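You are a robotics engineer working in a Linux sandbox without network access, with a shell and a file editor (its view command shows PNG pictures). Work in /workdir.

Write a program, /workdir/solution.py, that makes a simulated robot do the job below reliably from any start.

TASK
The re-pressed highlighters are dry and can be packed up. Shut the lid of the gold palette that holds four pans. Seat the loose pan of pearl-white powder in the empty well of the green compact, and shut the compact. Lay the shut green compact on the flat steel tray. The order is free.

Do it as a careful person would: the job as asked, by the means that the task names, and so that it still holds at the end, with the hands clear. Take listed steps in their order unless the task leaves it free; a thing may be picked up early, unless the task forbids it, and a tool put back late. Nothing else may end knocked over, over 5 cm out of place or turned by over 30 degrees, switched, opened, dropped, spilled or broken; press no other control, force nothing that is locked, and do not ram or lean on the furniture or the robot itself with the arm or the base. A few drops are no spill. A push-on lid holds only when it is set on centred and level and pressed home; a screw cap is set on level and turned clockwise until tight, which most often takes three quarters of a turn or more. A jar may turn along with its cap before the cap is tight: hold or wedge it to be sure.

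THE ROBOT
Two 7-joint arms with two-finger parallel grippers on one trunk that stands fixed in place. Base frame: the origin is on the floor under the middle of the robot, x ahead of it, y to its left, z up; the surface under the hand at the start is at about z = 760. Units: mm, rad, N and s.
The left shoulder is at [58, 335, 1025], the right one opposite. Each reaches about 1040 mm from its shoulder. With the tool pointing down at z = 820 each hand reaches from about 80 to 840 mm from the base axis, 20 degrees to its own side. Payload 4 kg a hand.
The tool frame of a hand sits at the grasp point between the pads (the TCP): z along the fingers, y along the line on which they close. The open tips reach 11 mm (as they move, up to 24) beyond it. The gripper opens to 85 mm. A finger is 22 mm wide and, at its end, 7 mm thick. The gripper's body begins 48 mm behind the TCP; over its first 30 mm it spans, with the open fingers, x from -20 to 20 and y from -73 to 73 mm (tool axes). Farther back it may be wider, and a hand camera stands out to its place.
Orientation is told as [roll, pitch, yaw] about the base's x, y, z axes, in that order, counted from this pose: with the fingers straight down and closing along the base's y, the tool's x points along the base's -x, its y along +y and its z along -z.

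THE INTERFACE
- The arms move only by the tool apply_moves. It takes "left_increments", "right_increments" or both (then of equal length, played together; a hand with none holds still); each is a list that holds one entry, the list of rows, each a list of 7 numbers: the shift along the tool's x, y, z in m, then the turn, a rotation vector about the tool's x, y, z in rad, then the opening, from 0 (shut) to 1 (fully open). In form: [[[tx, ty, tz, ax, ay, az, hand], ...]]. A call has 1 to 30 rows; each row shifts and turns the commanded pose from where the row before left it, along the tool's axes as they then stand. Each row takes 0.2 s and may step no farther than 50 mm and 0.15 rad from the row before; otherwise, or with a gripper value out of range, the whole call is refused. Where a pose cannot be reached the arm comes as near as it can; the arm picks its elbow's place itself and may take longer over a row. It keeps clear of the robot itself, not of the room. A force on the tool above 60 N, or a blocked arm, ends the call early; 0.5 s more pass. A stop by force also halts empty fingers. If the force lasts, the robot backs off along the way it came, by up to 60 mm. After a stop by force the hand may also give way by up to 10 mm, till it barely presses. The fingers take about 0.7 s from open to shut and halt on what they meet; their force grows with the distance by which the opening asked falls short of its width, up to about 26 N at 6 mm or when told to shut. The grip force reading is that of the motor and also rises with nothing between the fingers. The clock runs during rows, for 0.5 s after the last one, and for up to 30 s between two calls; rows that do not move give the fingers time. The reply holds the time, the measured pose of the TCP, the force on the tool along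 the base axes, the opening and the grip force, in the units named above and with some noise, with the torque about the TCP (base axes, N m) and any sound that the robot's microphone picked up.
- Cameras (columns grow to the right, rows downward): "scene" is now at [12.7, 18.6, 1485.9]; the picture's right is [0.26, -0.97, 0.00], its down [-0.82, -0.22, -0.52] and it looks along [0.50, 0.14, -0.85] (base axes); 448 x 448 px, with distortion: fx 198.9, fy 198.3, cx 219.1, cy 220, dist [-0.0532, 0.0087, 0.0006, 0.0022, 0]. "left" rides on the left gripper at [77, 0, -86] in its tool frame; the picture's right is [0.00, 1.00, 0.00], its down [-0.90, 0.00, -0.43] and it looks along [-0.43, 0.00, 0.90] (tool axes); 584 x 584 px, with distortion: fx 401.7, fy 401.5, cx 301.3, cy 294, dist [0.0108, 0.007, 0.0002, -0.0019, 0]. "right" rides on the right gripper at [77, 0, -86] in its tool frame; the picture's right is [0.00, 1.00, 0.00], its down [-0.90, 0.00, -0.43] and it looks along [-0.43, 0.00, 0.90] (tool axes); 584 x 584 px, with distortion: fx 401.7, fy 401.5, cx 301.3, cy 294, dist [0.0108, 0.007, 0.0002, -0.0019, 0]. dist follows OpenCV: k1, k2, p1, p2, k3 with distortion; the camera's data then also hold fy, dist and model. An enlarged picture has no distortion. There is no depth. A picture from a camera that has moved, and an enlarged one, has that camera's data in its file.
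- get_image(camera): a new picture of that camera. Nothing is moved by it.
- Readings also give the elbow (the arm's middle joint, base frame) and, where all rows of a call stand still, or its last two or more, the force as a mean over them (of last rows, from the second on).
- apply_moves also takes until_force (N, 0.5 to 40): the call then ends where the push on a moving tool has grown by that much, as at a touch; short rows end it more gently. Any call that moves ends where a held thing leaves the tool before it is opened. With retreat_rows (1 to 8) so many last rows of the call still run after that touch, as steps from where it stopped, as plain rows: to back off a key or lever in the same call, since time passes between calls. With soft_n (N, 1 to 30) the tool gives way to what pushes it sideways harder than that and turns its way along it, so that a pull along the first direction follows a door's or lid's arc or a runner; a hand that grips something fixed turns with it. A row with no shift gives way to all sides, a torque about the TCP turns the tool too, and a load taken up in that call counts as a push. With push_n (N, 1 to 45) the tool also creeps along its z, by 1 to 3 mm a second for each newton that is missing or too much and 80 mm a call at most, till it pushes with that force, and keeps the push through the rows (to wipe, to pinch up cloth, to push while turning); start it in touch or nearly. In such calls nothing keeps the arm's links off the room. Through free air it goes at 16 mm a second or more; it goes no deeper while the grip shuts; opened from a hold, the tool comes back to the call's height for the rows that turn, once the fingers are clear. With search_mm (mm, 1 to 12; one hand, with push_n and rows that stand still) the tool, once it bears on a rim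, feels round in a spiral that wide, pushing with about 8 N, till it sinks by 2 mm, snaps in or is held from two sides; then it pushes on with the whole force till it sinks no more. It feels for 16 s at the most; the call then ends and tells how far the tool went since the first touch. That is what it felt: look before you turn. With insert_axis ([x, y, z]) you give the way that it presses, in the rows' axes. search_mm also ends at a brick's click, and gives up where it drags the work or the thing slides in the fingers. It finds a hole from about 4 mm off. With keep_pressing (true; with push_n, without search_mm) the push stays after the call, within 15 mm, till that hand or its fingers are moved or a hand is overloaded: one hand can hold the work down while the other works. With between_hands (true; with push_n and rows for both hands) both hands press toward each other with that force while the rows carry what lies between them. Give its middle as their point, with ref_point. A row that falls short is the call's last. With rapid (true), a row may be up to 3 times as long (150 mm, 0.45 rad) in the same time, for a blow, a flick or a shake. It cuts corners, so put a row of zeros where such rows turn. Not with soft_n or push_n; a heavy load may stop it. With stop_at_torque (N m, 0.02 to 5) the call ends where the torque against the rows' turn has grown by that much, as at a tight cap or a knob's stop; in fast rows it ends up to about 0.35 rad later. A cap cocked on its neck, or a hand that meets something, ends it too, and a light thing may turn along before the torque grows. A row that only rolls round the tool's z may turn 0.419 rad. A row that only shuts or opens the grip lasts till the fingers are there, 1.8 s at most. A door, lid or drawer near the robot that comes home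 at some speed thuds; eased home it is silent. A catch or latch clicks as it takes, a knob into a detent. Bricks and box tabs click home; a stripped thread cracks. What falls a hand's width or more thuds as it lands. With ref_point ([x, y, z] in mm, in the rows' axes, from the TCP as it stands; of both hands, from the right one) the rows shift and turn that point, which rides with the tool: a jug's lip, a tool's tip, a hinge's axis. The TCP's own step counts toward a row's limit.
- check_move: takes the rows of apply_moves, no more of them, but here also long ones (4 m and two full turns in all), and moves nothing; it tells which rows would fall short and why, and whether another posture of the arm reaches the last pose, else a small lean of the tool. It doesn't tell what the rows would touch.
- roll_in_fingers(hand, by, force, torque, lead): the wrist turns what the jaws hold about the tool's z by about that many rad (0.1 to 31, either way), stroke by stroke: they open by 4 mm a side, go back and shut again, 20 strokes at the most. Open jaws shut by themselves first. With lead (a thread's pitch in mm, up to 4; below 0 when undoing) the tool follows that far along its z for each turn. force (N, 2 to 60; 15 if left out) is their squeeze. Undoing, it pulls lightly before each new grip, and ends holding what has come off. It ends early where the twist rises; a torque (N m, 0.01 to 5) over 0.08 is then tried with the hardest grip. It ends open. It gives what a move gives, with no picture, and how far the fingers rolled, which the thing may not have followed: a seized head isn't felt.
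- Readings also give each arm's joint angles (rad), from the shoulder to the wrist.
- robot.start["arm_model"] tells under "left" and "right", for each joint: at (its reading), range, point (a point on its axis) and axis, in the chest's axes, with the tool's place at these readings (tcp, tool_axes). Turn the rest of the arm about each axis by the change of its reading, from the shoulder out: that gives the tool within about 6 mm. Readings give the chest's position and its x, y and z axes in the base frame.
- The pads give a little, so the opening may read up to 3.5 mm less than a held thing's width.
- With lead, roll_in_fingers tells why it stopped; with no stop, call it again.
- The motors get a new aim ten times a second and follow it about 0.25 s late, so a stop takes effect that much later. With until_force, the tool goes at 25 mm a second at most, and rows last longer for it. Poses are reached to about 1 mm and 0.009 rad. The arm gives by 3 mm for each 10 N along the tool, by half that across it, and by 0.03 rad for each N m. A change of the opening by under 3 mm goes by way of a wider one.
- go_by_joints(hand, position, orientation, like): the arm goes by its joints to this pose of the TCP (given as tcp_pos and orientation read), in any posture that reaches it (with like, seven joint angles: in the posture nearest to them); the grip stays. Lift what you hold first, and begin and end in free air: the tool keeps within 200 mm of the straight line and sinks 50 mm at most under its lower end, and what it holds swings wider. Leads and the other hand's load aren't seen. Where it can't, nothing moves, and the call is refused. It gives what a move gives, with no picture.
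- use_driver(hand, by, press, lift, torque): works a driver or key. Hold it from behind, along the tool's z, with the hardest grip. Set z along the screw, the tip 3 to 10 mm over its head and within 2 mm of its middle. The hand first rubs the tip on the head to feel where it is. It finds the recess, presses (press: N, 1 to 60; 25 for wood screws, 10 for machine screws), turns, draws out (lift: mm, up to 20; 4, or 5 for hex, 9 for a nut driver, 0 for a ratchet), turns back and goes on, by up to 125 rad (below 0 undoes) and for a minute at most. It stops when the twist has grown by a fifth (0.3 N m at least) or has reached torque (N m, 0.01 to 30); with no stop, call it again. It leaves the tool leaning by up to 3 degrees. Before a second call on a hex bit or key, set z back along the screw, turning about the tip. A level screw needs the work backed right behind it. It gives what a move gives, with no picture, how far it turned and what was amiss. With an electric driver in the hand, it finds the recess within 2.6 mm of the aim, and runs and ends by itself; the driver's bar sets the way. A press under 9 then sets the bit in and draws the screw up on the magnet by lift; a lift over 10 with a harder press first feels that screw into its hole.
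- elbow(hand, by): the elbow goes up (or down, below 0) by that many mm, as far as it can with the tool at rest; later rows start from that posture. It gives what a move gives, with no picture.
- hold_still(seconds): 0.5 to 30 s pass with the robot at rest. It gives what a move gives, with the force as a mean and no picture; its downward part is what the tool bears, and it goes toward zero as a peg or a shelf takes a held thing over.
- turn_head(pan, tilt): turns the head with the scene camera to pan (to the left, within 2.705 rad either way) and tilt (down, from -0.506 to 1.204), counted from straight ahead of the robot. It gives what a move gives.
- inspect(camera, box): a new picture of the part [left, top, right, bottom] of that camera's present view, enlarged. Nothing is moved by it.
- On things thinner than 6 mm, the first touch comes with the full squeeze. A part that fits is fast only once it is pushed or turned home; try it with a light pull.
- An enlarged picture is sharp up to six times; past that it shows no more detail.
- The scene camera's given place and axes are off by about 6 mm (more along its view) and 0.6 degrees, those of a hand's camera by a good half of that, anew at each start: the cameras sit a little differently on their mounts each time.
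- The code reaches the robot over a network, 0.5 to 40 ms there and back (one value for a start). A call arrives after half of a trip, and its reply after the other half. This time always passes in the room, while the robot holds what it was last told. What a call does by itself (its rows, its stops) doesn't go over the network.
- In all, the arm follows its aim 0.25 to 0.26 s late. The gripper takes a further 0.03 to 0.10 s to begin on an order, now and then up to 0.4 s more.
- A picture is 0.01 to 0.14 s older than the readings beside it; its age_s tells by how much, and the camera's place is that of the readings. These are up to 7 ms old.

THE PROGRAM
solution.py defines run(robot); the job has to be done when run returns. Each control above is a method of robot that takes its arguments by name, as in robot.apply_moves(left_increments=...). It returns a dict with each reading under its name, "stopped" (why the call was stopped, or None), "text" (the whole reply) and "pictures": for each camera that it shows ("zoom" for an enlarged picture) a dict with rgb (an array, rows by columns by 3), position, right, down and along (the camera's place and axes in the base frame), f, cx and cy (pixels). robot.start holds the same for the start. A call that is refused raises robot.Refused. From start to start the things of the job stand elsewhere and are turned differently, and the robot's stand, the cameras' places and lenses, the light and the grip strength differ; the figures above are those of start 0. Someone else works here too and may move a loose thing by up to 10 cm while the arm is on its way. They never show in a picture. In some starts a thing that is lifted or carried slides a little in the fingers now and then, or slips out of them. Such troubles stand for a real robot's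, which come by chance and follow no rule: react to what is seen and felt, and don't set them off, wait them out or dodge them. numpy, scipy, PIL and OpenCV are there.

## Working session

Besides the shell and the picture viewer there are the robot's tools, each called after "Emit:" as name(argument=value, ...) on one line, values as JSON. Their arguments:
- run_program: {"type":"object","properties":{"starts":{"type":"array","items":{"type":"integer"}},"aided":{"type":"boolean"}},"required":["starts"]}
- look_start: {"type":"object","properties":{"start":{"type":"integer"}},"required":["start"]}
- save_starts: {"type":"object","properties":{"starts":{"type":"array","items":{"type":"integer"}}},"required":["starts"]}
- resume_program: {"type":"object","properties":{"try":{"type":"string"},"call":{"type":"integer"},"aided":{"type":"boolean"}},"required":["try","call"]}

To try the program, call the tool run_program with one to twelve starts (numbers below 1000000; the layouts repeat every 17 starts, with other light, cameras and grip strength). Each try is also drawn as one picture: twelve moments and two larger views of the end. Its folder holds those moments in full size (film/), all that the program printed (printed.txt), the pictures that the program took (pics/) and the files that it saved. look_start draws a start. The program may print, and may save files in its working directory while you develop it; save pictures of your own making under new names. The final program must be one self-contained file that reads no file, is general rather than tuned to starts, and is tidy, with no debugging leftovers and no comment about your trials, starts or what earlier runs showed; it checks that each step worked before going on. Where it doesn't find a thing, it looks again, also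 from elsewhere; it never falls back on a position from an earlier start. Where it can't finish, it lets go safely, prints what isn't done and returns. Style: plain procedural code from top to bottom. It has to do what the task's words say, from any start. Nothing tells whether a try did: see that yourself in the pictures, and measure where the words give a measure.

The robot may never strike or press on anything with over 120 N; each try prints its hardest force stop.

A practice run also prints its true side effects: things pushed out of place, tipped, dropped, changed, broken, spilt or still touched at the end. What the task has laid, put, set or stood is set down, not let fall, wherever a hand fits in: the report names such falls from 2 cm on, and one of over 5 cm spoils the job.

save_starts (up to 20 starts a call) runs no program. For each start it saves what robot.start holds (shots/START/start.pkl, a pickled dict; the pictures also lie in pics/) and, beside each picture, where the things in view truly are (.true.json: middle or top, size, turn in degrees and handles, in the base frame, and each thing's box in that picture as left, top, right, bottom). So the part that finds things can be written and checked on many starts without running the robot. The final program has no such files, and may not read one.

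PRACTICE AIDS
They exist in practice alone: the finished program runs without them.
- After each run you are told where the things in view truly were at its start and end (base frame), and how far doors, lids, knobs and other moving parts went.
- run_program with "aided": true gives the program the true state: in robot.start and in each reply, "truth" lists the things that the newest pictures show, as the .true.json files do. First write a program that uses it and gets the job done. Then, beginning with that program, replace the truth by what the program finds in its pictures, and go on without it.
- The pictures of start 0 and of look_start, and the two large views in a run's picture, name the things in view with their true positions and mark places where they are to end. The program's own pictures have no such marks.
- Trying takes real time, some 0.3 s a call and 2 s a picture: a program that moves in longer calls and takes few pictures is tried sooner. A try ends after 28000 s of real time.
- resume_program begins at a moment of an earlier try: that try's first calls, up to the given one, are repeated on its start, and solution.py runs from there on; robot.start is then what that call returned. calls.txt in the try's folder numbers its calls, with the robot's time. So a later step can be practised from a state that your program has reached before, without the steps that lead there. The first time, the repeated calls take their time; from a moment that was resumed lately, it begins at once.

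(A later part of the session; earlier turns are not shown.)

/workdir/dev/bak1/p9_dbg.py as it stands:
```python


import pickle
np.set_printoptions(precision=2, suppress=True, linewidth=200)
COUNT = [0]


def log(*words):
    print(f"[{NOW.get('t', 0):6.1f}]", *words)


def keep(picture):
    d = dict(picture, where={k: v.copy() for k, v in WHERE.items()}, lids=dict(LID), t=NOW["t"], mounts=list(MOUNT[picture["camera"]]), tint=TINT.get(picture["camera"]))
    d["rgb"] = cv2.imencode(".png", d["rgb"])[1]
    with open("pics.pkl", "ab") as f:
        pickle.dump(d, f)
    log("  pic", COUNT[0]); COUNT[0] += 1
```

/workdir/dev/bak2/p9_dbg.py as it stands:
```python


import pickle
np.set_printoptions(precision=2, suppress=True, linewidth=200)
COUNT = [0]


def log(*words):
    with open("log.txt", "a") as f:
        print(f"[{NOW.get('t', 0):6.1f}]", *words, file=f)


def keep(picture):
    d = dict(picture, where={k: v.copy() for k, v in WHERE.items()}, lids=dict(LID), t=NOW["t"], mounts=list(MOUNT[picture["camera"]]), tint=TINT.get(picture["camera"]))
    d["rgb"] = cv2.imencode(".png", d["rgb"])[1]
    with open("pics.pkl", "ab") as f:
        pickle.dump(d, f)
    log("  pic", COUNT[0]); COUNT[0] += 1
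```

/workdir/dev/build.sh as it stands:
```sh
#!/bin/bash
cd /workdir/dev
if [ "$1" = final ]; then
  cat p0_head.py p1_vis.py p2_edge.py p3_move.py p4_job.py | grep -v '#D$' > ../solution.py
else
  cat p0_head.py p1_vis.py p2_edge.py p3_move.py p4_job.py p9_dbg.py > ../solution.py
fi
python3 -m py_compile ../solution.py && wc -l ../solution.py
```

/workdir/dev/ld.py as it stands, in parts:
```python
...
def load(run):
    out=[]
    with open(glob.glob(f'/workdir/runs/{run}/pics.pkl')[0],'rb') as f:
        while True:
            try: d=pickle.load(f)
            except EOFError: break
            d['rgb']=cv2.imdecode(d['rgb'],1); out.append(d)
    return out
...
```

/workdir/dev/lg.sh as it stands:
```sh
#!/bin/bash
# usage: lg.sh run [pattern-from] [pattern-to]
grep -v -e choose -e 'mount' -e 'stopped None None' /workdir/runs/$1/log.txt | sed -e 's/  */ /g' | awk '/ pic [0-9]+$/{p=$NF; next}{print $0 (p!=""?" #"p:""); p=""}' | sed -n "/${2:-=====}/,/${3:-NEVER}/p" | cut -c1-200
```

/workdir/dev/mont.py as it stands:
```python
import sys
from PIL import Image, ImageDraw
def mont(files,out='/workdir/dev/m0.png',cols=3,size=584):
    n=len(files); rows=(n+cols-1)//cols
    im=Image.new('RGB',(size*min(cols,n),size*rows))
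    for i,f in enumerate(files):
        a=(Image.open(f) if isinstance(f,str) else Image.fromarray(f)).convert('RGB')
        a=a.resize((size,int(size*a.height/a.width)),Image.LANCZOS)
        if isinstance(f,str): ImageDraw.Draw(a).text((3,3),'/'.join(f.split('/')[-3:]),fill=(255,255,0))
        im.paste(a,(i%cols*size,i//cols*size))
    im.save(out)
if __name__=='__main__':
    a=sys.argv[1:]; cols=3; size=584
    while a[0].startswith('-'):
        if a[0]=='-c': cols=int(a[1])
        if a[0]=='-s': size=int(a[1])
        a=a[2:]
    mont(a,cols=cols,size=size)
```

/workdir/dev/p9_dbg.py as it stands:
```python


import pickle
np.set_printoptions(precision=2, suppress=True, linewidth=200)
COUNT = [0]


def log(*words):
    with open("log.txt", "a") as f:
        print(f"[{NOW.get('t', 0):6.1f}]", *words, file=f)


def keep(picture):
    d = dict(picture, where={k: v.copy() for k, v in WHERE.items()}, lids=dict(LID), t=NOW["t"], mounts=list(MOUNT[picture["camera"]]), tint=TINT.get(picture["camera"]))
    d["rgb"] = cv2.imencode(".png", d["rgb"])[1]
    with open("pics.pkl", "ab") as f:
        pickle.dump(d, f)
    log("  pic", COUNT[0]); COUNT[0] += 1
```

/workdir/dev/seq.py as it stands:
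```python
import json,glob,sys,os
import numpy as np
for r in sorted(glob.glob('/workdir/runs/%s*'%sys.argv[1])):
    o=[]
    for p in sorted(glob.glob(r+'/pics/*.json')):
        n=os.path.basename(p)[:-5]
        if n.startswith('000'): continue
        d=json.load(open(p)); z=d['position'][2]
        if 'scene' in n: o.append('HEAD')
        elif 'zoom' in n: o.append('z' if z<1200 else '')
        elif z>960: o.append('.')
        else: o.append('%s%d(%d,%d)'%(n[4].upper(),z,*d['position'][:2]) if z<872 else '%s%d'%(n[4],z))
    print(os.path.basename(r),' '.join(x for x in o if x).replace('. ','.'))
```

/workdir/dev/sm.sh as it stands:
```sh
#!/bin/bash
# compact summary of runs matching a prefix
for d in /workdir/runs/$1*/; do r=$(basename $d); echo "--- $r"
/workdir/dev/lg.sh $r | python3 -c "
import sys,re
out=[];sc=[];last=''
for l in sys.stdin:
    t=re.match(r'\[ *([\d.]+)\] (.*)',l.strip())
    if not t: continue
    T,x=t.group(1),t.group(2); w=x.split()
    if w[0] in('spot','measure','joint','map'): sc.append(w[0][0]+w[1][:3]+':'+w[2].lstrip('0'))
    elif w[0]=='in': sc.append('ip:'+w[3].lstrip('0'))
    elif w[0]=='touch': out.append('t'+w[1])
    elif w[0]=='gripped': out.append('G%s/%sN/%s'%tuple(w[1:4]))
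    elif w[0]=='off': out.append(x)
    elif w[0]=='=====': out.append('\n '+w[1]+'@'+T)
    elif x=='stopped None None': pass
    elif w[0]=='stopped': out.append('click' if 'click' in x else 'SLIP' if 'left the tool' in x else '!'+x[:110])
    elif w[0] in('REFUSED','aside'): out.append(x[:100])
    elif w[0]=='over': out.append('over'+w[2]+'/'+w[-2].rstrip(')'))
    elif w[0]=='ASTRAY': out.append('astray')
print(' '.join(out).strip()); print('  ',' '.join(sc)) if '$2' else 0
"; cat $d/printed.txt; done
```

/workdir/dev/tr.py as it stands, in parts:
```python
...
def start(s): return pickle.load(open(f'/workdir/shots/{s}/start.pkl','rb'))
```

View /workdir/dev/m0.png

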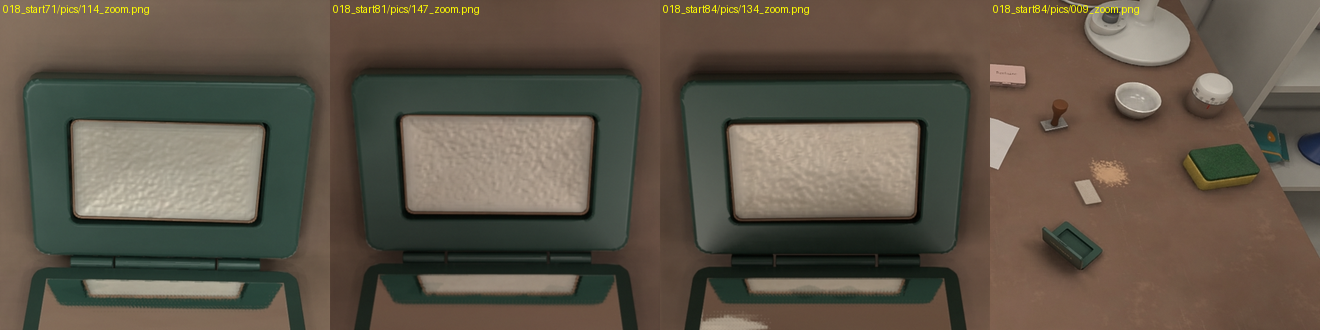

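Emit:
run_program(starts=[70,72,73,74,75,76,79,80])

```text
start 70: the program ran to its end; ended at 454 s after 190 calls; force stops 0; side effects: none; picture: runs/019_start70/film.png
truly, at the start (base frame, mm): palette lid middle [790.0, 13.0, 804.0], turned to 105.0 degrees (shut 0.0, open 180.0); pearl highlighter pan middle [506.0, -409.0, 762.0], turned -21.0 degrees; well of the compact top [568.0, -203.0, 763.0], turned 175.0 degrees; compact lid middle [565.0, -242.0, 792.0], turned to 110.1 degrees (shut 0.0, open 110.0); powder compact middle [568.0, -203.0, 764.0], turned 175.0 degrees; drying tray top [470.0, 193.0, 761.0], turned 126.0 degrees; drying tray middle [470.0, 193.0, 764.0], turned 126.0 degrees; peach highlighter pan middle [742.0, 54.0, 771.0], turned -87.0 degrees; copper highlighter pan middle [773.0, 56.0, 771.0], turned -87.0 degrees; lipstick cap middle [785.0, 185.0, 775.0], turned 86.0 degrees; highlighter palette middle [788.0, 57.0, 770.0], turned -87.0 degrees; silicone applicator brush middle [792.0, 219.0, 769.0], turned 0.0 degrees; ribbed hand towel middle [798.0, 100.0, 763.0], its own corners [[655.0, 273.0, 763.0], [665.0, -76.0, 763.0], [924.0, -88.0, 763.0], [920.0, 283.0, 763.0]], 100% lying open
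truly, at the end (base frame, mm): palette lid middle [788.0, 57.0, 776.0], turned to -0.0 degrees (shut 0.0, open 180.0); pearl highlighter pan middle [473.0, 193.0, 766.0], turned -53.0 degrees; well of the compact top [473.0, 193.0, 764.0], turned 127.0 degrees; compact lid middle [474.0, 193.0, 772.0], turned to 0.0 degrees (shut 0.0, open 110.0); powder compact middle [473.0, 193.0, 765.0], turned 127.0 degrees; drying tray top [470.0, 193.0, 761.0], turned 126.0 degrees; sticky note middle [500.0, 600.0, 760.0], its own corners [[462.0, 635.0, 760.0], [465.0, 562.0, 760.0], [538.0, 564.0, 760.0], [535.0, 638.0, 760.0]], 100% lying open; sticky note middle [500.0, 700.0, 760.0], its own corners [[461.0, 734.0, 760.0], [466.0, 661.0, 760.0], [539.0, 666.0, 760.0], [534.0, 739.0, 760.0]], 100% lying open; sponge middle [690.0, -600.0, 776.0]
truly, parts that move: palette lid turns from 0 (shut) to 180 (open) degrees: 105 at the start, -0 to 105 on the way, -0 at the end; compact lid turns from 0 (shut) to 110 (open) degrees: 110.1 at the start, -0 to 110.2 on the way, 0 at the end; digital scale tare button slides from 0 (shut) to 2 (open) mm: -0 at the start, -0 to -0 on the way, -0 at the end; compact lid turns from 0 (shut) to 110 (open) degrees: 110.1 at the start, 110.1 to 110.1 on the way, 110.1 at the end; compact lid turns from 0 (shut) to 110 (open) degrees: -0 at the start, -0 to -0 on the way, -0 at the end; dial turns from 0 (shut) to 355 (open) degrees: 0 at the start, 0 to 0 on the way, 0 at the end; compact lid turns from 0 (shut) to 110 (open) degrees: 110.2 at the start, 110.2 to 110.5 on the way, 110.5 at the end; compact lid turns from 0 (shut) to 110 (open) degrees: 62.5 at the start, 62.5 to 62.5 on the way, 62.5 at the end

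start 72: the program ran to its end; ended at 475 s after 202 calls; force stops 0; side effects: none; picture: runs/019_start72/film.png
truly, at the start (base frame, mm): palette lid middle [790.0, 63.0, 804.0], turned to 105.0 degrees (shut 0.0, open 180.0); pearl highlighter pan middle [544.0, -299.0, 762.0], turned -20.0 degrees; well of the compact top [542.0, 25.0, 763.0], turned -59.0 degrees; compact lid middle [575.0, 45.0, 792.0], turned to 110.1 degrees (shut 0.0, open 110.0); powder compact middle [542.0, 25.0, 764.0], turned -59.0 degrees; drying tray top [444.0, 207.0, 761.0], turned -118.0 degrees; drying tray middle [444.0, 207.0, 764.0], turned -118.0 degrees; peach highlighter pan middle [742.0, 104.0, 771.0], turned -87.0 degrees; lipstick cap middle [785.0, 235.0, 775.0], turned 86.0 degrees; paper towel middle [773.0, -155.0, 761.0], its own corners [[752.0, -77.0, 764.0], [697.0, -183.0, 760.0], [795.0, -233.0, 760.0], [849.0, -127.0, 761.0]], 100% lying open; silicone applicator brush middle [792.0, 269.0, 769.0], turned 0.0 degrees; makeup spatula middle [786.0, 285.0, 767.0], turned -1.0 degrees; copper highlighter pan middle [773.0, 106.0, 771.0], turned -87.0 degrees; pan tamper middle [800.0, -295.0, 789.0], turned -75.0 degrees; ribbed hand towel middle [798.0, 150.0, 763.0], its own corners [[655.0, 323.0, 763.0], [665.0, -26.0, 763.0], [924.0, -38.0, 763.0], [920.0, 333.0, 763.0]], 100% lying open; highlighter palette middle [788.0, 107.0, 770.0], turned -87.0 degrees
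truly, at the end (base frame, mm): palette lid middle [788.0, 107.0, 776.0], turned to -0.0 degrees (shut 0.0, open 180.0); pearl highlighter pan middle [444.0, 209.0, 766.0], turned 60.0 degrees; well of the compact top [444.0, 208.0, 764.0], turned -120.0 degrees; compact lid middle [444.0, 208.0, 772.0], turned to 0.0 degrees (shut 0.0, open 110.0); powder compact middle [444.0, 208.0, 765.0], turned -120.0 degrees; drying tray top [444.0, 207.0, 761.0], turned -118.0 degrees; sticky note middle [500.0, 650.0, 760.0], its own corners [[462.0, 685.0, 760.0], [465.0, 612.0, 760.0], [538.0, 614.0, 760.0], [535.0, 688.0, 760.0]], 100% lying open; sticky note middle [500.0, 750.0, 760.0], its own corners [[461.0, 784.0, 760.0], [466.0, 711.0, 760.0], [539.0, 716.0, 760.0], [534.0, 789.0, 760.0]], 100% lying open; sponge middle [690.0, -550.0, 776.0]
truly, parts that move: palette lid turns from 0 (shut) to 180 (open) degrees: 105 at the start, -0 to 105 on the way, -0 at the end; compact lid turns from 0 (shut) to 110 (open) degrees: 110.1 at the start, -0 to 110.3 on the way, 0 at the end; compact lid turns from 0 (shut) to 110 (open) degrees: 110.1 at the start, 110.1 to 110.1 on the way, 110.1 at the end; compact lid turns from 0 (shut) to 110 (open) degrees: -0 at the start, -0 to -0 on the way, -0 at the end; dial turns from 0 (shut) to 355 (open) degrees: 0 at the start, 0 to 0 on the way, 0 at the end

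start 73: the program ran to its end; ended at 450 s after 185 calls; force stops 0; side effects: none; picture: runs/019_start73/film.png
truly, at the start (base frame, mm): palette lid middle [790.0, -37.0, 804.0], turned to 105.0 degrees (shut 0.0, open 180.0); pearl highlighter pan middle [462.0, -473.0, 762.0], turned 104.0 degrees; well of the compact top [607.0, -251.0, 763.0], turned -20.0 degrees; compact lid middle [620.0, -215.0, 792.0], turned to 110.1 degrees (shut 0.0, open 110.0); powder compact middle [607.0, -251.0, 764.0], turned -20.0 degrees; drying tray top [533.0, -20.0, 761.0], turned -99.0 degrees; sticky note middle [500.0, 550.0, 760.0], its own corners [[462.0, 585.0, 760.0], [465.0, 512.0, 760.0], [538.0, 514.0, 760.0], [535.0, 588.0, 760.0]], 100% lying open; sticky note middle [500.0, 650.0, 760.0], its own corners [[461.0, 684.0, 760.0], [466.0, 611.0, 760.0], [539.0, 616.0, 760.0], [534.0, 689.0, 760.0]], 100% lying open; digital scale tare button middle [679.0, 660.0, 779.0], slid to -0.0 (shut 0.0, open 2.0); pan tamper middle [800.0, -395.0, 789.0], turned -75.0 degrees; sponge middle [690.0, -650.0, 776.0]; paper towel middle [773.0, -255.0, 761.0], its own corners [[752.0, -177.0, 764.0], [697.0, -283.0, 760.0], [795.0, -333.0, 760.0], [849.0, -227.0, 761.0]], 100% lying open; digital scale middle [765.0, 715.0, 769.0], turned -90.0 degrees; face cloth middle [810.0, 385.0, 773.0], its own corners [[673.0, 525.0, 768.0], [677.0, 261.0, 767.0], [943.0, 263.0, 775.0], [940.0, 509.0, 775.0]], 100% lying open; drying tray middle [533.0, -20.0, 764.0], turned -99.0 degrees; face cloth middle [817.0, 374.0, 763.0], its own corners [[676.0, 504.0, 763.0], [690.0, 242.0, 763.0], [961.0, 258.0, 763.0], [948.0, 504.0, 763.0]], 100% lying open
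truly, at the end (base frame, mm): palette lid middle [788.0, 7.0, 776.0], turned to -0.0 degrees (shut 0.0, open 180.0); pearl highlighter pan middle [531.0, -19.0, 766.0], turned 81.0 degrees; well of the compact top [531.0, -20.0, 764.0], turned -99.0 degrees; compact lid middle [531.0, -19.0, 772.0], turned to 0.0 degrees (shut 0.0, open 110.0); powder compact middle [531.0, -20.0, 765.0], turned -99.0 degrees; drying tray top [533.0, -20.0, 761.0], turned -99.0 degrees; sticky note middle [500.0, 650.0, 760.0], its own corners [[461.0, 684.0, 760.0], [466.0, 611.0, 760.0], [539.0, 616.0, 760.0], [534.0, 689.0, 760.0]], 100% lying open; sticky note middle [500.0, 550.0, 760.0], its own corners [[462.0, 585.0, 760.0], [465.0, 512.0, 760.0], [538.0, 514.0, 760.0], [535.0, 588.0, 760.0]], 100% lying open; sponge middle [690.0, -650.0, 776.0]
truly, parts that move: palette lid turns from 0 (shut) to 180 (open) degrees: 105 at the start, -0 to 105 on the way, -0 at the end; compact lid turns from 0 (shut) to 110 (open) degrees: 110.1 at the start, -0 to 110.4 on the way, 0 at the end; digital scale tare button slides from 0 (shut) to 2 (open) mm: -0 at the start, -0 to -0 on the way, -0 at the end; compact lid turns from 0 (shut) to 110 (open) degrees: 110.1 at the start, 110.1 to 110.2 on the way, 110.2 at the end; compact lid turns from 0 (shut) to 110 (open) degrees: -0 at the start, -0 to -0 on the way, -0 at the end; dial turns from 0 (shut) to 355 (open) degrees: 0 at the start, 0 to 0 on the way, 0 at the end; compact lid turns from 0 (shut) to 110 (open) degrees: 61.1 at the start, 61.1 to 61.1 on the way, 61.1 at the end; compact lid turns from 0 (shut) to 110 (open) degrees: 0.1 at the start, 0.1 to 0.1 on the way, 0.1 at the end

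start 74: the program ran to its end; ended at 993 s after 420 calls; force stops 0; side effects: none; picture: runs/019_start74/film.png
truly, at the start (base frame, mm): palette lid middle [790.0, 63.0, 804.0], turned to 105.0 degrees (shut 0.0, open 180.0); pearl highlighter pan middle [547.0, -273.0, 762.0], turned 127.0 degrees; well of the compact top [519.0, 56.0, 763.0], turned -116.0 degrees; compact lid middle [554.0, 39.0, 792.0], turned to 110.1 degrees (shut 0.0, open 110.0); powder compact middle [519.0, 56.0, 764.0], turned -116.0 degrees; drying tray top [495.0, 447.0, 761.0], turned -73.0 degrees; drying tray middle [495.0, 447.0, 764.0], turned -73.0 degrees; paper towel middle [773.0, -155.0, 761.0], its own corners [[752.0, -77.0, 764.0], [697.0, -183.0, 760.0], [795.0, -233.0, 760.0], [849.0, -127.0, 761.0]], 100% lying open
truly, at the end (base frame, mm): palette lid middle [788.0, 107.0, 776.0], turned to -0.0 degrees (shut 0.0, open 180.0); pearl highlighter pan middle [494.0, 449.0, 766.0], turned 108.0 degrees; well of the compact top [495.0, 448.0, 764.0], turned -72.0 degrees; compact lid middle [495.0, 448.0, 772.0], turned to 0.0 degrees (shut 0.0, open 110.0); powder compact middle [495.0, 448.0, 765.0], turned -72.0 degrees; drying tray top [495.0, 447.0, 761.0], turned -73.0 degrees; sticky note middle [500.0, 650.0, 760.0], its own corners [[462.0, 685.0, 760.0], [465.0, 612.0, 760.0], [538.0, 614.0, 760.0], [535.0, 688.0, 760.0]], 100% lying open; drying tray middle [495.0, 447.0, 764.0], turned -73.0 degrees; sticky note middle [500.0, 750.0, 760.0], its own corners [[461.0, 784.0, 760.0], [466.0, 711.0, 760.0], [539.0, 716.0, 760.0], [534.0, 789.0, 760.0]], 100% lying open; sponge middle [690.0, -550.0, 776.0]
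truly, parts that move: palette lid turns from 0 (shut) to 180 (open) degrees: 105 at the start, -0 to 105 on the way, -0 at the end; compact lid turns from 0 (shut) to 110 (open) degrees: 110.1 at the start, -0 to 110.4 on the way, 0 at the end; digital scale tare button slides from 0 (shut) to 2 (open) mm: -0 at the start, -0 to -0 on the way, -0 at the end; compact lid turns from 0 (shut) to 110 (open) degrees: 110.1 at the start, 110.1 to 110.2 on the way, 110.2 at the end; compact lid turns from 0 (shut) to 110 (open) degrees: -0 at the start, -0 to -0 on the way, -0 at the end; dial turns from 0 (shut) to 355 (open) degrees: 0 at the start, 0 to 0 on the way, 0 at the end

start 75: the program ran to its end; ended at 489 s after 212 calls; force stops 0; side effects: none; picture: runs/019_start75/film.png
truly, at the start (base frame, mm): palette lid middle [840.0, 13.0, 804.0], turned to 105.0 degrees (shut 0.0, open 180.0); pearl highlighter pan middle [461.0, -337.0, 762.0], turned 155.0 degrees; well of the compact top [507.0, -188.0, 763.0], turned -105.0 degrees; compact lid middle [544.0, -198.0, 792.0], turned to 110.1 degrees (shut 0.0, open 110.0); powder compact middle [507.0, -188.0, 764.0], turned -105.0 degrees; drying tray top [506.0, 59.0, 761.0], turned -143.0 degrees; drying tray middle [506.0, 59.0, 764.0], turned -143.0 degrees; sponge middle [740.0, -600.0, 776.0]; pan tamper middle [850.0, -345.0, 789.0], turned -75.0 degrees
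truly, at the end (base frame, mm): palette lid middle [839.0, 56.0, 776.0], turned to -0.0 degrees (shut 0.0, open 180.0); pearl highlighter pan middle [505.0, 60.0, 766.0], turned -143.0 degrees; well of the compact top [505.0, 61.0, 764.0], turned -142.0 degrees; compact lid middle [505.0, 61.0, 772.0], turned to -0.0 degrees (shut 0.0, open 110.0); powder compact middle [505.0, 61.0, 765.0], turned -142.0 degrees; drying tray top [506.0, 59.0, 761.0], turned -143.0 degrees; sticky note middle [550.0, 600.0, 760.0], its own corners [[512.0, 635.0, 760.0], [515.0, 562.0, 760.0], [588.0, 564.0, 760.0], [585.0, 638.0, 760.0]], 100% lying open; sticky note middle [550.0, 700.0, 760.0], its own corners [[511.0, 734.0, 760.0], [516.0, 661.0, 760.0], [589.0, 665.0, 760.0], [584.0, 739.0, 760.0]], 100% lying open
truly, parts that move: palette lid turns from 0 (shut) to 180 (open) degrees: 105 at the start, -0 to 105 on the way, -0 at the end; compact lid turns from 0 (shut) to 110 (open) degrees: 110.1 at the start, -0 to 110.3 on the way, -0 at the end

start 76: the program ran to its end; ended at 469 s after 198 calls; force stops 0; side effects: none; picture: runs/019_start76/film.png
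truly, at the start (base frame, mm): palette lid middle [840.0, 13.0, 804.0], turned to 105.0 degrees (shut 0.0, open 180.0); pearl highlighter pan middle [444.0, -369.0, 762.0], turned -150.0 degrees; well of the compact top [470.0, 35.0, 763.0], turned 147.0 degrees; compact lid middle [449.0, 3.0, 792.0], turned to 110.1 degrees (shut 0.0, open 110.0); powder compact middle [470.0, 35.0, 764.0], turned 147.0 degrees; drying tray top [494.0, 334.0, 761.0], turned 126.0 degrees; drying tray middle [494.0, 334.0, 764.0], turned 126.0 degrees; lipstick cap middle [835.0, 185.0, 775.0], turned 86.0 degrees; silicone applicator brush middle [842.0, 219.0, 769.0], turned 0.0 degrees; makeup spatula middle [835.0, 235.0, 767.0], turned -1.0 degrees; sticky note middle [550.0, 600.0, 760.0], its own corners [[512.0, 635.0, 760.0], [515.0, 562.0, 760.0], [588.0, 565.0, 760.0], [585.0, 638.0, 760.0]], 100% lying open
truly, at the end (base frame, mm): palette lid middle [838.0, 57.0, 776.0], turned to -0.0 degrees (shut 0.0, open 180.0); pearl highlighter pan middle [493.0, 334.0, 766.0], turned 126.0 degrees; well of the compact top [493.0, 333.0, 764.0], turned 126.0 degrees; compact lid middle [493.0, 333.0, 772.0], turned to -0.0 degrees (shut 0.0, open 110.0); powder compact middle [493.0, 333.0, 765.0], turned 126.0 degrees; drying tray top [494.0, 334.0, 761.0], turned 126.0 degrees; sticky note middle [550.0, 600.0, 760.0], its own corners [[512.0, 635.0, 760.0], [515.0, 562.0, 760.0], [588.0, 565.0, 760.0], [585.0, 638.0, 760.0]], 100% lying open; sticky note middle [550.0, 700.0, 760.0], its own corners [[511.0, 734.0, 760.0], [516.0, 661.0, 760.0], [589.0, 666.0, 760.0], [584.0, 739.0, 760.0]], 100% lying open; drying tray middle [494.0, 334.0, 764.0], turned 126.0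 degrees
truly, parts that move: palette lid turns from 0 (shut) to 180 (open) degrees: 105 at the start, -0 to 105 on the way, -0 at the end; compact lid turns from 0 (shut) to 110 (open) degrees: 110.1 at the start, -0 to 110.7 on the way, -0 at the end

start 79: the program ran to its end; ended at 625 s after 261 calls; force stops 0; side effects: none; picture: runs/019_start79/film.png
truly, at the start (base frame, mm): palette lid middle [790.0, 13.0, 804.0], turned to 105.0 degrees (shut 0.0, open 180.0); pearl highlighter pan middle [464.0, -291.0, 762.0], turned 42.0 degrees; well of the compact top [419.0, 37.0, 763.0], turned -107.0 degrees; compact lid middle [456.0, 26.0, 792.0], turned to 110.1 degrees (shut 0.0, open 110.0); powder compact middle [419.0, 37.0, 764.0], turned -107.0 degrees; drying tray top [495.0, 379.0, 761.0], turned 114.0 degrees; drying tray middle [495.0, 379.0, 764.0], turned 114.0 degrees; lipstick cap middle [785.0, 185.0, 775.0], turned 86.0 degrees; silicone applicator brush middle [792.0, 219.0, 769.0], turned 0.0 degrees; makeup spatula middle [785.0, 235.0, 767.0], turned -1.0 degrees; peach highlighter pan middle [742.0, 55.0, 771.0], turned -87.0 degrees
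truly, at the end (base frame, mm): palette lid middle [787.0, 57.0, 776.0], turned to -0.0 degrees (shut 0.0, open 180.0); pearl highlighter pan middle [492.0, 378.0, 766.0], turned 114.0 degrees; well of the compact top [493.0, 378.0, 764.0], turned -66.0 degrees; compact lid middle [493.0, 378.0, 772.0], turned to -0.0 degrees (shut 0.0, open 110.0); powder compact middle [493.0, 378.0, 765.0], turned -66.0 degrees; drying tray top [495.0, 379.0, 761.0], turned 114.0 degrees; sticky note middle [500.0, 600.0, 760.0], its own corners [[462.0, 635.0, 760.0], [465.0, 562.0, 760.0], [538.0, 565.0, 760.0], [535.0, 638.0, 760.0]], 100% lying open; sticky note middle [500.0, 700.0, 760.0], its own corners [[461.0, 734.0, 760.0], [466.0, 661.0, 760.0], [539.0, 666.0, 760.0], [534.0, 739.0, 760.0]], 100% lying open; drying tray middle [495.0, 379.0, 764.0], turned 114.0 degrees; sponge middle [690.0, -600.0, 776.0]
truly, parts that move: palette lid turns from 0 (shut) to 180 (open) degrees: 105 at the start, -0 to 105 on the way, -0 at the end; compact lid turns from 0 (shut) to 110 (open) degrees: 110.1 at the start, -0 to 110.3 on the way, -0 at the end

start 80: the program ran to its end; ended at 465 s after 194 calls; force stops 0; side effects: none; picture: runs/019_start80/film.png
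truly, at the start (base frame, mm): palette lid middle [790.0, 13.0, 804.0], turned to 105.0 degrees (shut 0.0, open 180.0); pearl highlighter pan middle [450.0, -265.0, 762.0], turned 127.0 degrees; well of the compact top [479.0, 21.0, 763.0], turned -53.0 degrees; compact lid middle [510.0, 44.0, 792.0], turned to 110.1 degrees (shut 0.0, open 110.0); powder compact middle [479.0, 21.0, 764.0], turned -53.0 degrees; drying tray top [433.0, 205.0, 761.0], turned 177.0 degrees; drying tray middle [433.0, 205.0, 764.0], turned 177.0 degrees; paper towel middle [773.0, -205.0, 761.0], its own corners [[752.0, -127.0, 764.0], [697.0, -233.0, 760.0], [795.0, -283.0, 760.0], [849.0, -177.0, 761.0]], 100% lying open; lipstick cap middle [785.0, 185.0, 775.0], turned 86.0 degrees; silicone applicator brush middle [792.0, 219.0, 769.0], turned 0.0 degrees; makeup spatula middle [786.0, 235.0, 767.0], turned -1.0 degrees; peach highlighter pan middle [742.0, 54.0, 771.0], turned -87.0 degrees; pan tamper middle [800.0, -345.0, 789.0], turned -75.0 degrees; copper highlighter pan middle [773.0, 56.0, 771.0], turned -87.0 degrees; lipstick middle [819.0, 182.0, 775.0], turned 86.0 degrees; ribbed hand towel middle [798.0, 100.0, 763.0], its own corners [[655.0, 273.0, 763.0], [665.0, -76.0, 763.0], [924.0, -88.0, 763.0], [920.0, 283.0, 763.0]], 100% lying open
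truly, at the end (base frame, mm): palette lid middle [787.0, 57.0, 776.0], turned to -0.0 degrees (shut 0.0, open 180.0); pearl highlighter pan middle [433.0, 205.0, 766.0], turned 177.0 degrees; well of the compact top [432.0, 206.0, 764.0], turned -3.0 degrees; compact lid middle [432.0, 206.0, 772.0], turned to 0.0 degrees (shut 0.0, open 110.0); powder compact middle [432.0, 206.0, 765.0], turned -3.0 degrees; drying tray top [433.0, 205.0, 761.0], turned 177.0 degrees; sticky note middle [500.0, 600.0, 760.0], its own corners [[462.0, 635.0, 760.0], [465.0, 562.0, 760.0], [538.0, 564.0, 760.0], [535.0, 638.0, 760.0]], 100% lying open; sticky note middle [500.0, 700.0, 760.0], its own corners [[461.0, 734.0, 760.0], [466.0, 661.0, 760.0], [539.0, 666.0, 760.0], [534.0, 739.0, 760.0]], 100% lying open; sponge middle [690.0, -600.0, 776.0]
truly, parts that move: palette lid turns from 0 (shut) to 180 (open) degrees: 105 at the start, -0 to 105 on the way, -0 at the end; compact lid turns from 0 (shut) to 110 (open) degrees: 110.1 at the start, -0 to 110.3 on the way, 0 at the end; digital scale tare button slides from 0 (shut) to 2 (open) mm: -0 at the start, -0 to -0 on the way, -0 at the end
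```

```bash
cd /workdir/dev; wc -c ../runs/019_*/printed.txt | tail -1; python3 seq.py 019; ls ../runs/019_start74/pics | grep png | sed 's/.png//' | tr '\n' ' '
```

```text
0 total
019_start70 HEAD ..........r931 z r877 R868(533,-338) r883 z ....r931 z .............r928 r874 R862(573,-122) r891 ....
019_start72 HEAD ..........r931 z r880 R868(570,-226) r884 z r883 z ....l931 z .............l930 l874 L862(477,-19) l890 ....
019_start73 HEAD ..........r929 z r878 R868(387,-490) r883 z ....r931 z .............r930 r874 R862(632,-176) r889 ....
019_start74 HEAD ..........r930 z r878 ......z .l874 .....z .l875 .....z .l874 ....l931 z l877 L867(494,-228) ....l930 z l886 l874 l884 z ....l930 z .............l931 l874 L861(586,22) .....l929 l874 L862(440,162) l890 ..r910 .
019_start75 HEAD ..........r930 z r879 R868(493,-267) r885 z r886 z ....r929 z .............r932 r875 R862(588,-213) r888 ....
019_start76 HEAD ..........r931 z r879 R867(406,-302) r883 z ....l930 z .............l928 l875 L861(428,-27) l889 ....
019_start79 HEAD ..........r931 z r878 R868(414,-233) ....r929 z r877 R868(421,-214) .....r930 z r878 R868(453,-60) r885 z ....l930 z .............l930 l874 L862(492,14) l891 ....
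019_start80 HEAD ..........r930 z r878 R868(389,-313) r884 z ....l930 z .............l929 l874 L862(415,-27) l888 ....
000_left 000_right 000_scene 006_scene 007_zoom 008_zoom 009_zoom 013_left 017_left 021_left 037_left 041_left 045_left 049_left 055_right 060_left 065_right 069_right 070_zoom 073_right 079_left 084_right 089_left 094_right 098_right 105_left 106_zoom 111_left 124_left 130_left 134_right 139_left 144_right 150_left 151_zoom 157_left 170_left 175_left 180_right 184_left 189_right 195_left 196_zoom 201_left 213_left 218_left 223_right 227_left 231_right 236_left 237_zoom 240_left 244_left 255_left 259_right 264_left 267_left 270_left 271_zoom 274_left 278_left 283_left 284_zoom 301_left 306_right 310_left 313_left 317_left 318_zoom 326_left 330_right 335_left 349_left 353_right 357_left 371_left 374_left 378_right 383_left 386_left 389_left 393_right 397_left 400_left 409_left 419_left 422_left 425_left 428_left 432_left 435_left 438_left 444_left 448_left 456_left 460_left 464_right 469_left 
```

```bash
cd /workdir/runs/019_start74/pics && python3 /workdir/dev/mont.py -c 4 -s 380 065_right.png 069_right.png 073_right.png 079_left.png 094_right.png 098_right.png 105_left.png 106_zoom.png 111_left.png 144_right.png 150_left.png 151_zoom.png
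```

```text
(no output)
```

View /workdir/dev/m0.png

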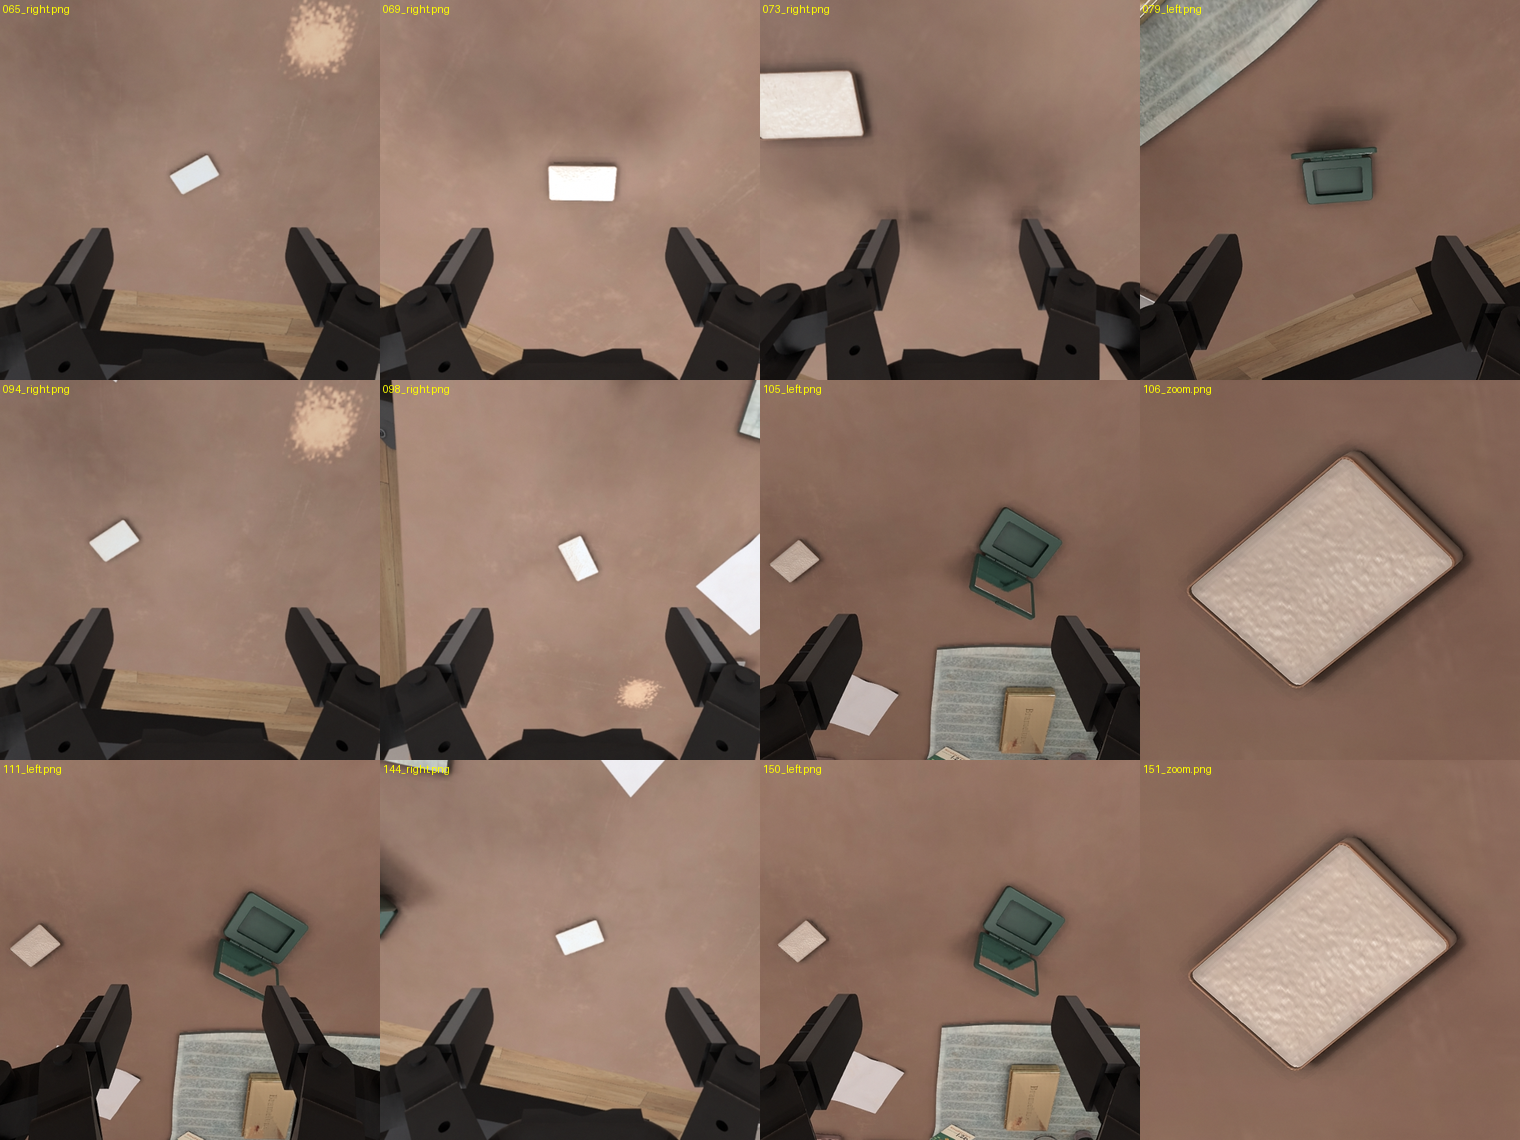

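```bash
cd /workdir/runs/019_start74; python3 - <<'E'
import json
for n in ('098_right','105_left','111_left','124_left','144_right','150_left','157_left','195_left','201_left','231_right','236_left','240_left'):
    d=json.load(open(f'pics/{n}.json')); print(n,d['position'],d['right'],d['along'])
E
sed -n 78,112p calls.txt | tr '\n' ';'; cd /workdir/dev; cp ../solution.py final_v1.py; ./build.sh
```

```text
098_right [527.7, -71.8, 1026.6] [0.9715, 0.2367, -0.004] [0.0966, -0.4119, -0.9061]
105_left [427.7, -15.9, 1024.5] [-0.056, 0.9984, 0.0058] [0.4319, 0.0295, -0.9014]
111_left [424.0, -18.1, 1015.9] [-0.0568, 0.9984, -0.0006] [0.4367, 0.0243, -0.8993]
124_left [425.0, -18.0, 874.9] [-0.0568, 0.9984, -0.0009] [0.4367, 0.024, -0.8993]
144_right [660.6, -145.2, 1027.1] [0.3022, -0.9533, -0.0065] [-0.4106, -0.124, -0.9033]
150_left [427.9, -17.6, 1028.5] [-0.0433, 0.9991, 0.0004] [0.4309, 0.019, -0.9022]
157_left [425.5, -19.6, 1020.9] [-0.0436, 0.999, -0.0087] [0.4387, 0.0112, -0.8986]
195_left [427.5, -17.7, 1027.1] [-0.0429, 0.9991, 0.0056] [0.4314, 0.0236, -0.9018]
201_left [424.2, -19.9, 1019.4] [-0.052, 0.9986, -0.0031] [0.4393, 0.0201, -0.8981]
231_right [660.2, -145.6, 1026.9] [0.3019, -0.9533, -0.0069] [-0.4116, -0.1237, -0.9029]
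236_left [495.3, -230.3, 931.1] [-0.6492, 0.7606, 0.0004] [0.3284, 0.2809, -0.9018]
240_left [495.0, -229.3, 877.9] [-0.6359, 0.7718, 0.0005] [0.3333, 0.2751, -0.9018]
78 200.8 s apply_moves;79 201.6 s apply_moves;80 202.3 s apply_moves;81 202.3 s get_image;82 202.4 s inspect;83 203.7 s apply_moves;84 204.7 s apply_moves;85 205.6 s apply_moves;86 206.5 s apply_moves;87 206.6 s get_image;88 213.1 s apply_moves;89 219.7 s apply_moves;90 226.2 s apply_moves;91 232.7 s apply_moves;92 238.9 s apply_moves;93 239.8 s apply_moves;94 241.4 s hold_still;95 242.3 s apply_moves;96 243.8 s hold_still;97 243.8 s get_image;98 244.8 s apply_moves;99 246.5 s apply_moves;100 256.1 s go_by_joints;101 257.0 s apply_moves;102 257.0 s get_image;103 261.7 s go_by_joints;104 267.8 s go_by_joints;105 268.7 s apply_moves;106 268.8 s get_image;107 274.9 s go_by_joints;108 279.0 s go_by_joints;109 279.9 s apply_moves;110 279.9 s get_image;111 285.9 s go_by_joints;112 289.5 s go_by_joints;1136 ../solution.py
```

Emit:
run_program(starts=[74], aided=true)

```text
start 74: the program ran to its end; ended at 499 s after 220 calls; force stops 0; side effects: none; picture: runs/020_start74/film.png
truly, at the start (base frame, mm): palette lid middle [790.0, 63.0, 804.0], turned to 105.0 degrees (shut 0.0, open 180.0); pearl highlighter pan middle [547.0, -273.0, 762.0], turned 127.0 degrees; well of the compact top [519.0, 56.0, 763.0], turned -116.0 degrees; compact lid middle [554.0, 39.0, 792.0], turned to 110.1 degrees (shut 0.0, open 110.0); powder compact middle [519.0, 56.0, 764.0], turned -116.0 degrees; drying tray top [495.0, 447.0, 761.0], turned -73.0 degrees; drying tray middle [495.0, 447.0, 764.0], turned -73.0 degrees; paper towel middle [773.0, -155.0, 761.0], its own corners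 [[752.0, -77.0, 764.0], [697.0, -183.0, 760.0], [795.0, -233.0, 760.0], [849.0, -127.0, 761.0]], 100% lying open
truly, at the end (base frame, mm): palette lid middle [787.0, 107.0, 776.0], turned to -0.0 degrees (shut 0.0, open 180.0); pearl highlighter pan middle [495.0, 445.0, 766.0], turned -73.0 degrees; well of the compact top [496.0, 445.0, 764.0], turned -73.0 degrees; compact lid middle [495.0, 445.0, 772.0], turned to -0.0 degrees (shut 0.0, open 110.0); powder compact middle [496.0, 445.0, 765.0], turned -73.0 degrees; drying tray top [495.0, 447.0, 761.0], turned -73.0 degrees; sticky note middle [500.0, 650.0, 760.0], its own corners [[462.0, 685.0, 760.0], [465.0, 612.0, 760.0], [538.0, 614.0, 760.0], [535.0, 688.0, 760.0]], 100% lying open; drying tray middle [495.0, 447.0, 764.0], turned -73.0 degrees; sticky note middle [500.0, 750.0, 760.0], its own corners [[461.0, 784.0, 760.0], [466.0, 711.0, 760.0], [539.0, 716.0, 760.0], [534.0, 789.0, 760.0]], 100% lying open; sponge middle [690.0, -550.0, 776.0]
truly, parts that move: palette lid turns from 0 (shut) to 180 (open) degrees: 105 at the start, -0 to 105 on the way, -0 at the end; compact lid turns from 0 (shut) to 110 (open) degrees: 110.1 at the start, -0 to 110.3 on the way, -0 at the end; digital scale tare button slides from 0 (shut) to 2 (open) mm: -0 at the start, -0 to -0 on the way, -0 at the end; compact lid turns from 0 (shut) to 110 (open) degrees: 110.1 at the start, 110.1 to 110.1 on the way, 110.1 at the end; compact lid turns from 0 (shut) to 110 (open) degrees: -0 at the start, -0 to -0 on the way, -0 at the end; dial turns from 0 (shut) to 355 (open) degrees: 0 at the start, 0 to 0 on the way, 0 at the end
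```

```bash
cd /workdir/dev; cp final_v1.py ../solution.py; r=$(ls ../runs | tail -1); echo $r; ./sm.sh $r; grep -v -e mount -e ' pic ' -e 'stopped None None' ../runs/$r/log.txt | sed -e 's/  */ /g' | sed -n '/seat_pan/,/shut_compact/p' | cut -c1-230 | sed -n 1,48p
```

```text
020_start74
--- 020_start74
shut_palette@17.2 click t777.88 
 seat_pan@88.2 t760.11 G48.8/13.9N/761.56 t767.86 off [-0.33 -0.05 -3.69] (0, 0) t767.96 
 shut_compact@247.8 click t773.18 
 lay_on_tray@387.7 t759.82 G72.3/13.3N/761.2 over0.38/2.7 t767.61
[ 88.2] ===== seat_pan
[ 88.2] map compact 0.71 [518. 50. 760. -0.42]
[ 88.2] choose left 0.78 [ 0.55 0.7 0. 1.18 -0. 1.26 0.01]
[ 99.6] spot compact 0.85 [521. 54.5 760. -0.48] 1.87
[ 99.6] choose right 0.74 [ 0.75 0.74 0. 1.1 -0. 1.3 1.91]
[ 111.5] choose left 0.78 [ 0.53 0.7 0. 1.18 -0. 1.26 -0.05]
[ 122.8] joint compact 0.82 [521. 56. 760. -0.48] 1.88 3
[ 122.8] map pan 0.75 [ 544. -276. 760. 0.64]
[ 122.8] choose right 0.88 [ 0.11 0.59 0. 1.39 -0. 1.16 0.01]
[ 132.7] spot pan 0.87 [ 545.5 -273. 760. 0.65] 0.0
[ 132.7] choose right 0.78 [ 0.11 0.72 -0. 1.68 0. 0.74 0.53]
[ 136.8] measure pan 0.86 [ 545.5 -274. 760. 0.67]
[ 136.8] fit [ 546.93 -273.32 759.88] [ 0. -0. 1.] 1.0
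[ 139.9] in place pan 0.77
[ 144.1] touch 760.11 [-0.7, -0.5, 0.4]
[ 156.3] settled 0.45 [-0.33 0.02 0.28] [-0.01 0. -0.01]
[ 156.3] in place pan 0.74
[ 158.3] gripped 48.8 13.9 761.56
[ 167.8] sight pan [-0.42 1.57 23.2 ] [-0.01 0.01 0. ] 1.0 well [519.65 57.02 759.99] [-1.35 1.02 -0.01] 0.026 0.87
[ 185.8] settled 0.55 [-0.21 0. 0.11] [-0. 0. -0.]
[ 188.3] touch 767.86 [1.0, 0.0, 0.6]
[ 188.3] off [-0.33 -0.05 -3.69] (0, 0)
[ 192.3] choose left 0.79 [ 0.53 0.7 0. 1.19 -0. 1.26 0.01]
[ 202.9] spot compact 0.85 [519.65 55.52 760. -0.46] 1.88
[ 202.9] choose right 0.75 [ 0.75 0.74 0. 1.1 -0. 1.3 1.93]
[ 214.8] choose left 0.79 [ 0.53 0.7 0. 1.18 -0. 1.26 -0.07]
[ 226.1] joint compact 0.81 [521.15 55.52 760. -0.44] 1.88 3
[ 226.1] choose left 0.79 [ 0.54 0.7 0. 1.19 -0. 1.25 0.01]
[ 230.3] spot pan 0.83 [515.7 57.1 760. 2.71] 0.0
[ 230.3] choose left 0.39 [ 0.25 0.89 -0.51 1.49 0.5 0.9 2.66]
[ 240.4] measure pan 0.85 [520.7 55.1 760. 2.65]
[ 240.4] fit [518.83 56.04 762.86] [ 0.01 -0.01 1. ] 1.0
[ 246.5] touch 767.96 [0.3, 0.5, 1.6]
[ 247.8] ===== shut_compact
```

```bash
cd /workdir; sed -n 68,83p runs/019_start74/calls.txt | tr '\n' ';'; cat > solution.py <<'E'
def run(robot):
    print(robot.start["text"][:1300])
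E
```

```text
68 173.0 s apply_moves;69 173.0 s get_image;70 178.7 s go_by_joints;71 181.7 s go_by_joints;72 182.7 s apply_moves;73 182.8 s get_image;74 187.7 s go_by_joints;75 188.7 s apply_moves;76 188.7 s get_image;77 193.9 s go_by_joints;78 200.8 s apply_moves;79 201.6 s apply_moves;80 202.3 s apply_moves;81 202.3 s get_image;82 202.4 s inspect;83 203.7 s apply_moves;
```

Emit:
resume_program(try="019_start74", call=78)

```text
start 74: the program ran to its end; ended at 201 s after 0 calls; force stops 0; side effects: none; picture: runs/021_start74/film.png
truly, at the start (base frame, mm): palette lid middle [790.0, 63.0, 804.0], turned to 105.0 degrees (shut 0.0, open 180.0); pearl highlighter pan middle [547.0, -273.0, 762.0], turned 127.0 degrees; well of the compact top [519.0, 56.0, 763.0], turned -116.0 degrees; compact lid middle [554.0, 39.0, 792.0], turned to 110.1 degrees (shut 0.0, open 110.0); powder compact middle [519.0, 56.0, 764.0], turned -116.0 degrees; drying tray top [495.0, 447.0, 761.0], turned -73.0 degrees; drying tray middle [495.0, 447.0, 764.0], turned -73.0 degrees; paper towel middle [773.0, -155.0, 761.0], its own corners [[752.0, -77.0, 764.0], [697.0, -183.0, 760.0], [795.0, -233.0, 760.0], [849.0, -127.0, 761.0]], 100% lying open
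truly, at the end (base frame, mm): palette lid middle [788.0, 107.0, 776.0], turned to -0.0 degrees (shut 0.0, open 180.0); pearl highlighter pan middle [554.0, -181.0, 762.0], turned 129.0 degrees; well of the compact top [519.0, 56.0, 763.0], turned -116.0 degrees; compact lid middle [554.0, 39.0, 792.0], turned to 110.1 degrees (shut 0.0, open 110.0); powder compact middle [519.0, 56.0, 764.0], turned -116.0 degrees; drying tray top [495.0, 447.0, 761.0], turned -73.0 degrees; peach highlighter pan middle [742.0, 104.0, 771.0], turned -87.0 degrees; copper highlighter pan middle [772.0, 106.0, 771.0], turned -87.0 degrees; highlighter palette middle [788.0, 107.0, 770.0], turned -87.0 degrees; paper towel middle [773.0, -155.0, 761.0], its own corners [[752.0, -77.0, 764.0], [697.0, -183.0, 760.0], [795.0, -233.0, 760.0], [849.0, -127.0, 761.0]], 100% lying open; bronze highlighter pan middle [803.0, 108.0, 771.0], turned -87.0 degrees; ribbed hand towel middle [798.0, 150.0, 763.0], its own corners [[655.0, 323.0, 763.0], [665.0, -26.0, 763.0], [924.0, -38.0, 763.0], [920.0, 333.0, 763.0]], 100% lying open; champagne highlighter pan middle [833.0, 110.0, 771.0], turned -87.0 degrees; lipstick cap middle [785.0, 235.0, 775.0], turned 86.0 degrees; sponge middle [690.0, -550.0, 776.0]; cut gift card middle [898.0, -1.0, 766.0], turned 52.0 degrees
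truly, parts that move: palette lid turns from 0 (shut) to 180 (open) degrees: 105 at the start, -0 to 105 on the way, -0 at the end; compact lid turns from 0 (shut) to 110 (open) degrees: 110.1 at the start, 110.1 to 110.1 on the way, 110.1 at the end; compact lid turns from 0 (shut) to 110 (open) degrees: 110.1 at the start, 110.1 to 110.1 on the way, 110.1 at the end; compact lid turns from 0 (shut) to 110 (open) degrees: -0 at the start, -0 to -0 on the way, -0 at the end; dial turns from 0 (shut) to 355 (open) degrees: 0 at the start, 0 to 0 on the way, 0 at the end
t: 200.7
left_tcp_pos: [505.0, -10.5, 939.0]
left_orientation: [0.005, -0.007, 0.051]
left_ft_force: [-0.7, -0.3, 0.7]
left_ft_torque: [0.0, 0.01, 0.03]
left_finger_gap: 85.1
left_grasp_force: 0.0
left_joint angles: [1.206, 1.339, 1.981, 1.264, -1.452, 2.019, -3.058]
left_elbow: [219.7, -49.2, 1115.5]
left hand out of reach, approached as far as the arm can: row 26 (row 26: joint 6, 7 at its end (1 is at the shoulder); short by 25.0 mm and 0.105 rad)
right_tcp_pos: [329.9, -600.2, 1000.0]
right_orientation: [-0.004, 0.0, 2.365]
right_ft_force: [0.4, 0.6, -0.2]
right_ft_torque: [0.0, 0.03, 0.0]
right_finger_gap: 85.0
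right_grasp_force: 0.0
right_joint angles: [-0.78, 0.225, 0.016, 1.756, -0.009, 1.161, 0.023]
right_elbow: [123.1, -401.7, 1436.2]
left joints allow a turn about the tool's z of: [6.283, 0.0]
chest position: [-0.0, -0.1, 1024.8]
chest axes: [[1.0, 0.0, 0.0], [0.0, 1.0, 0.0], [0.0, 0.0, 1.0]]
head pan, tilt: [0.002, 0.92]
```

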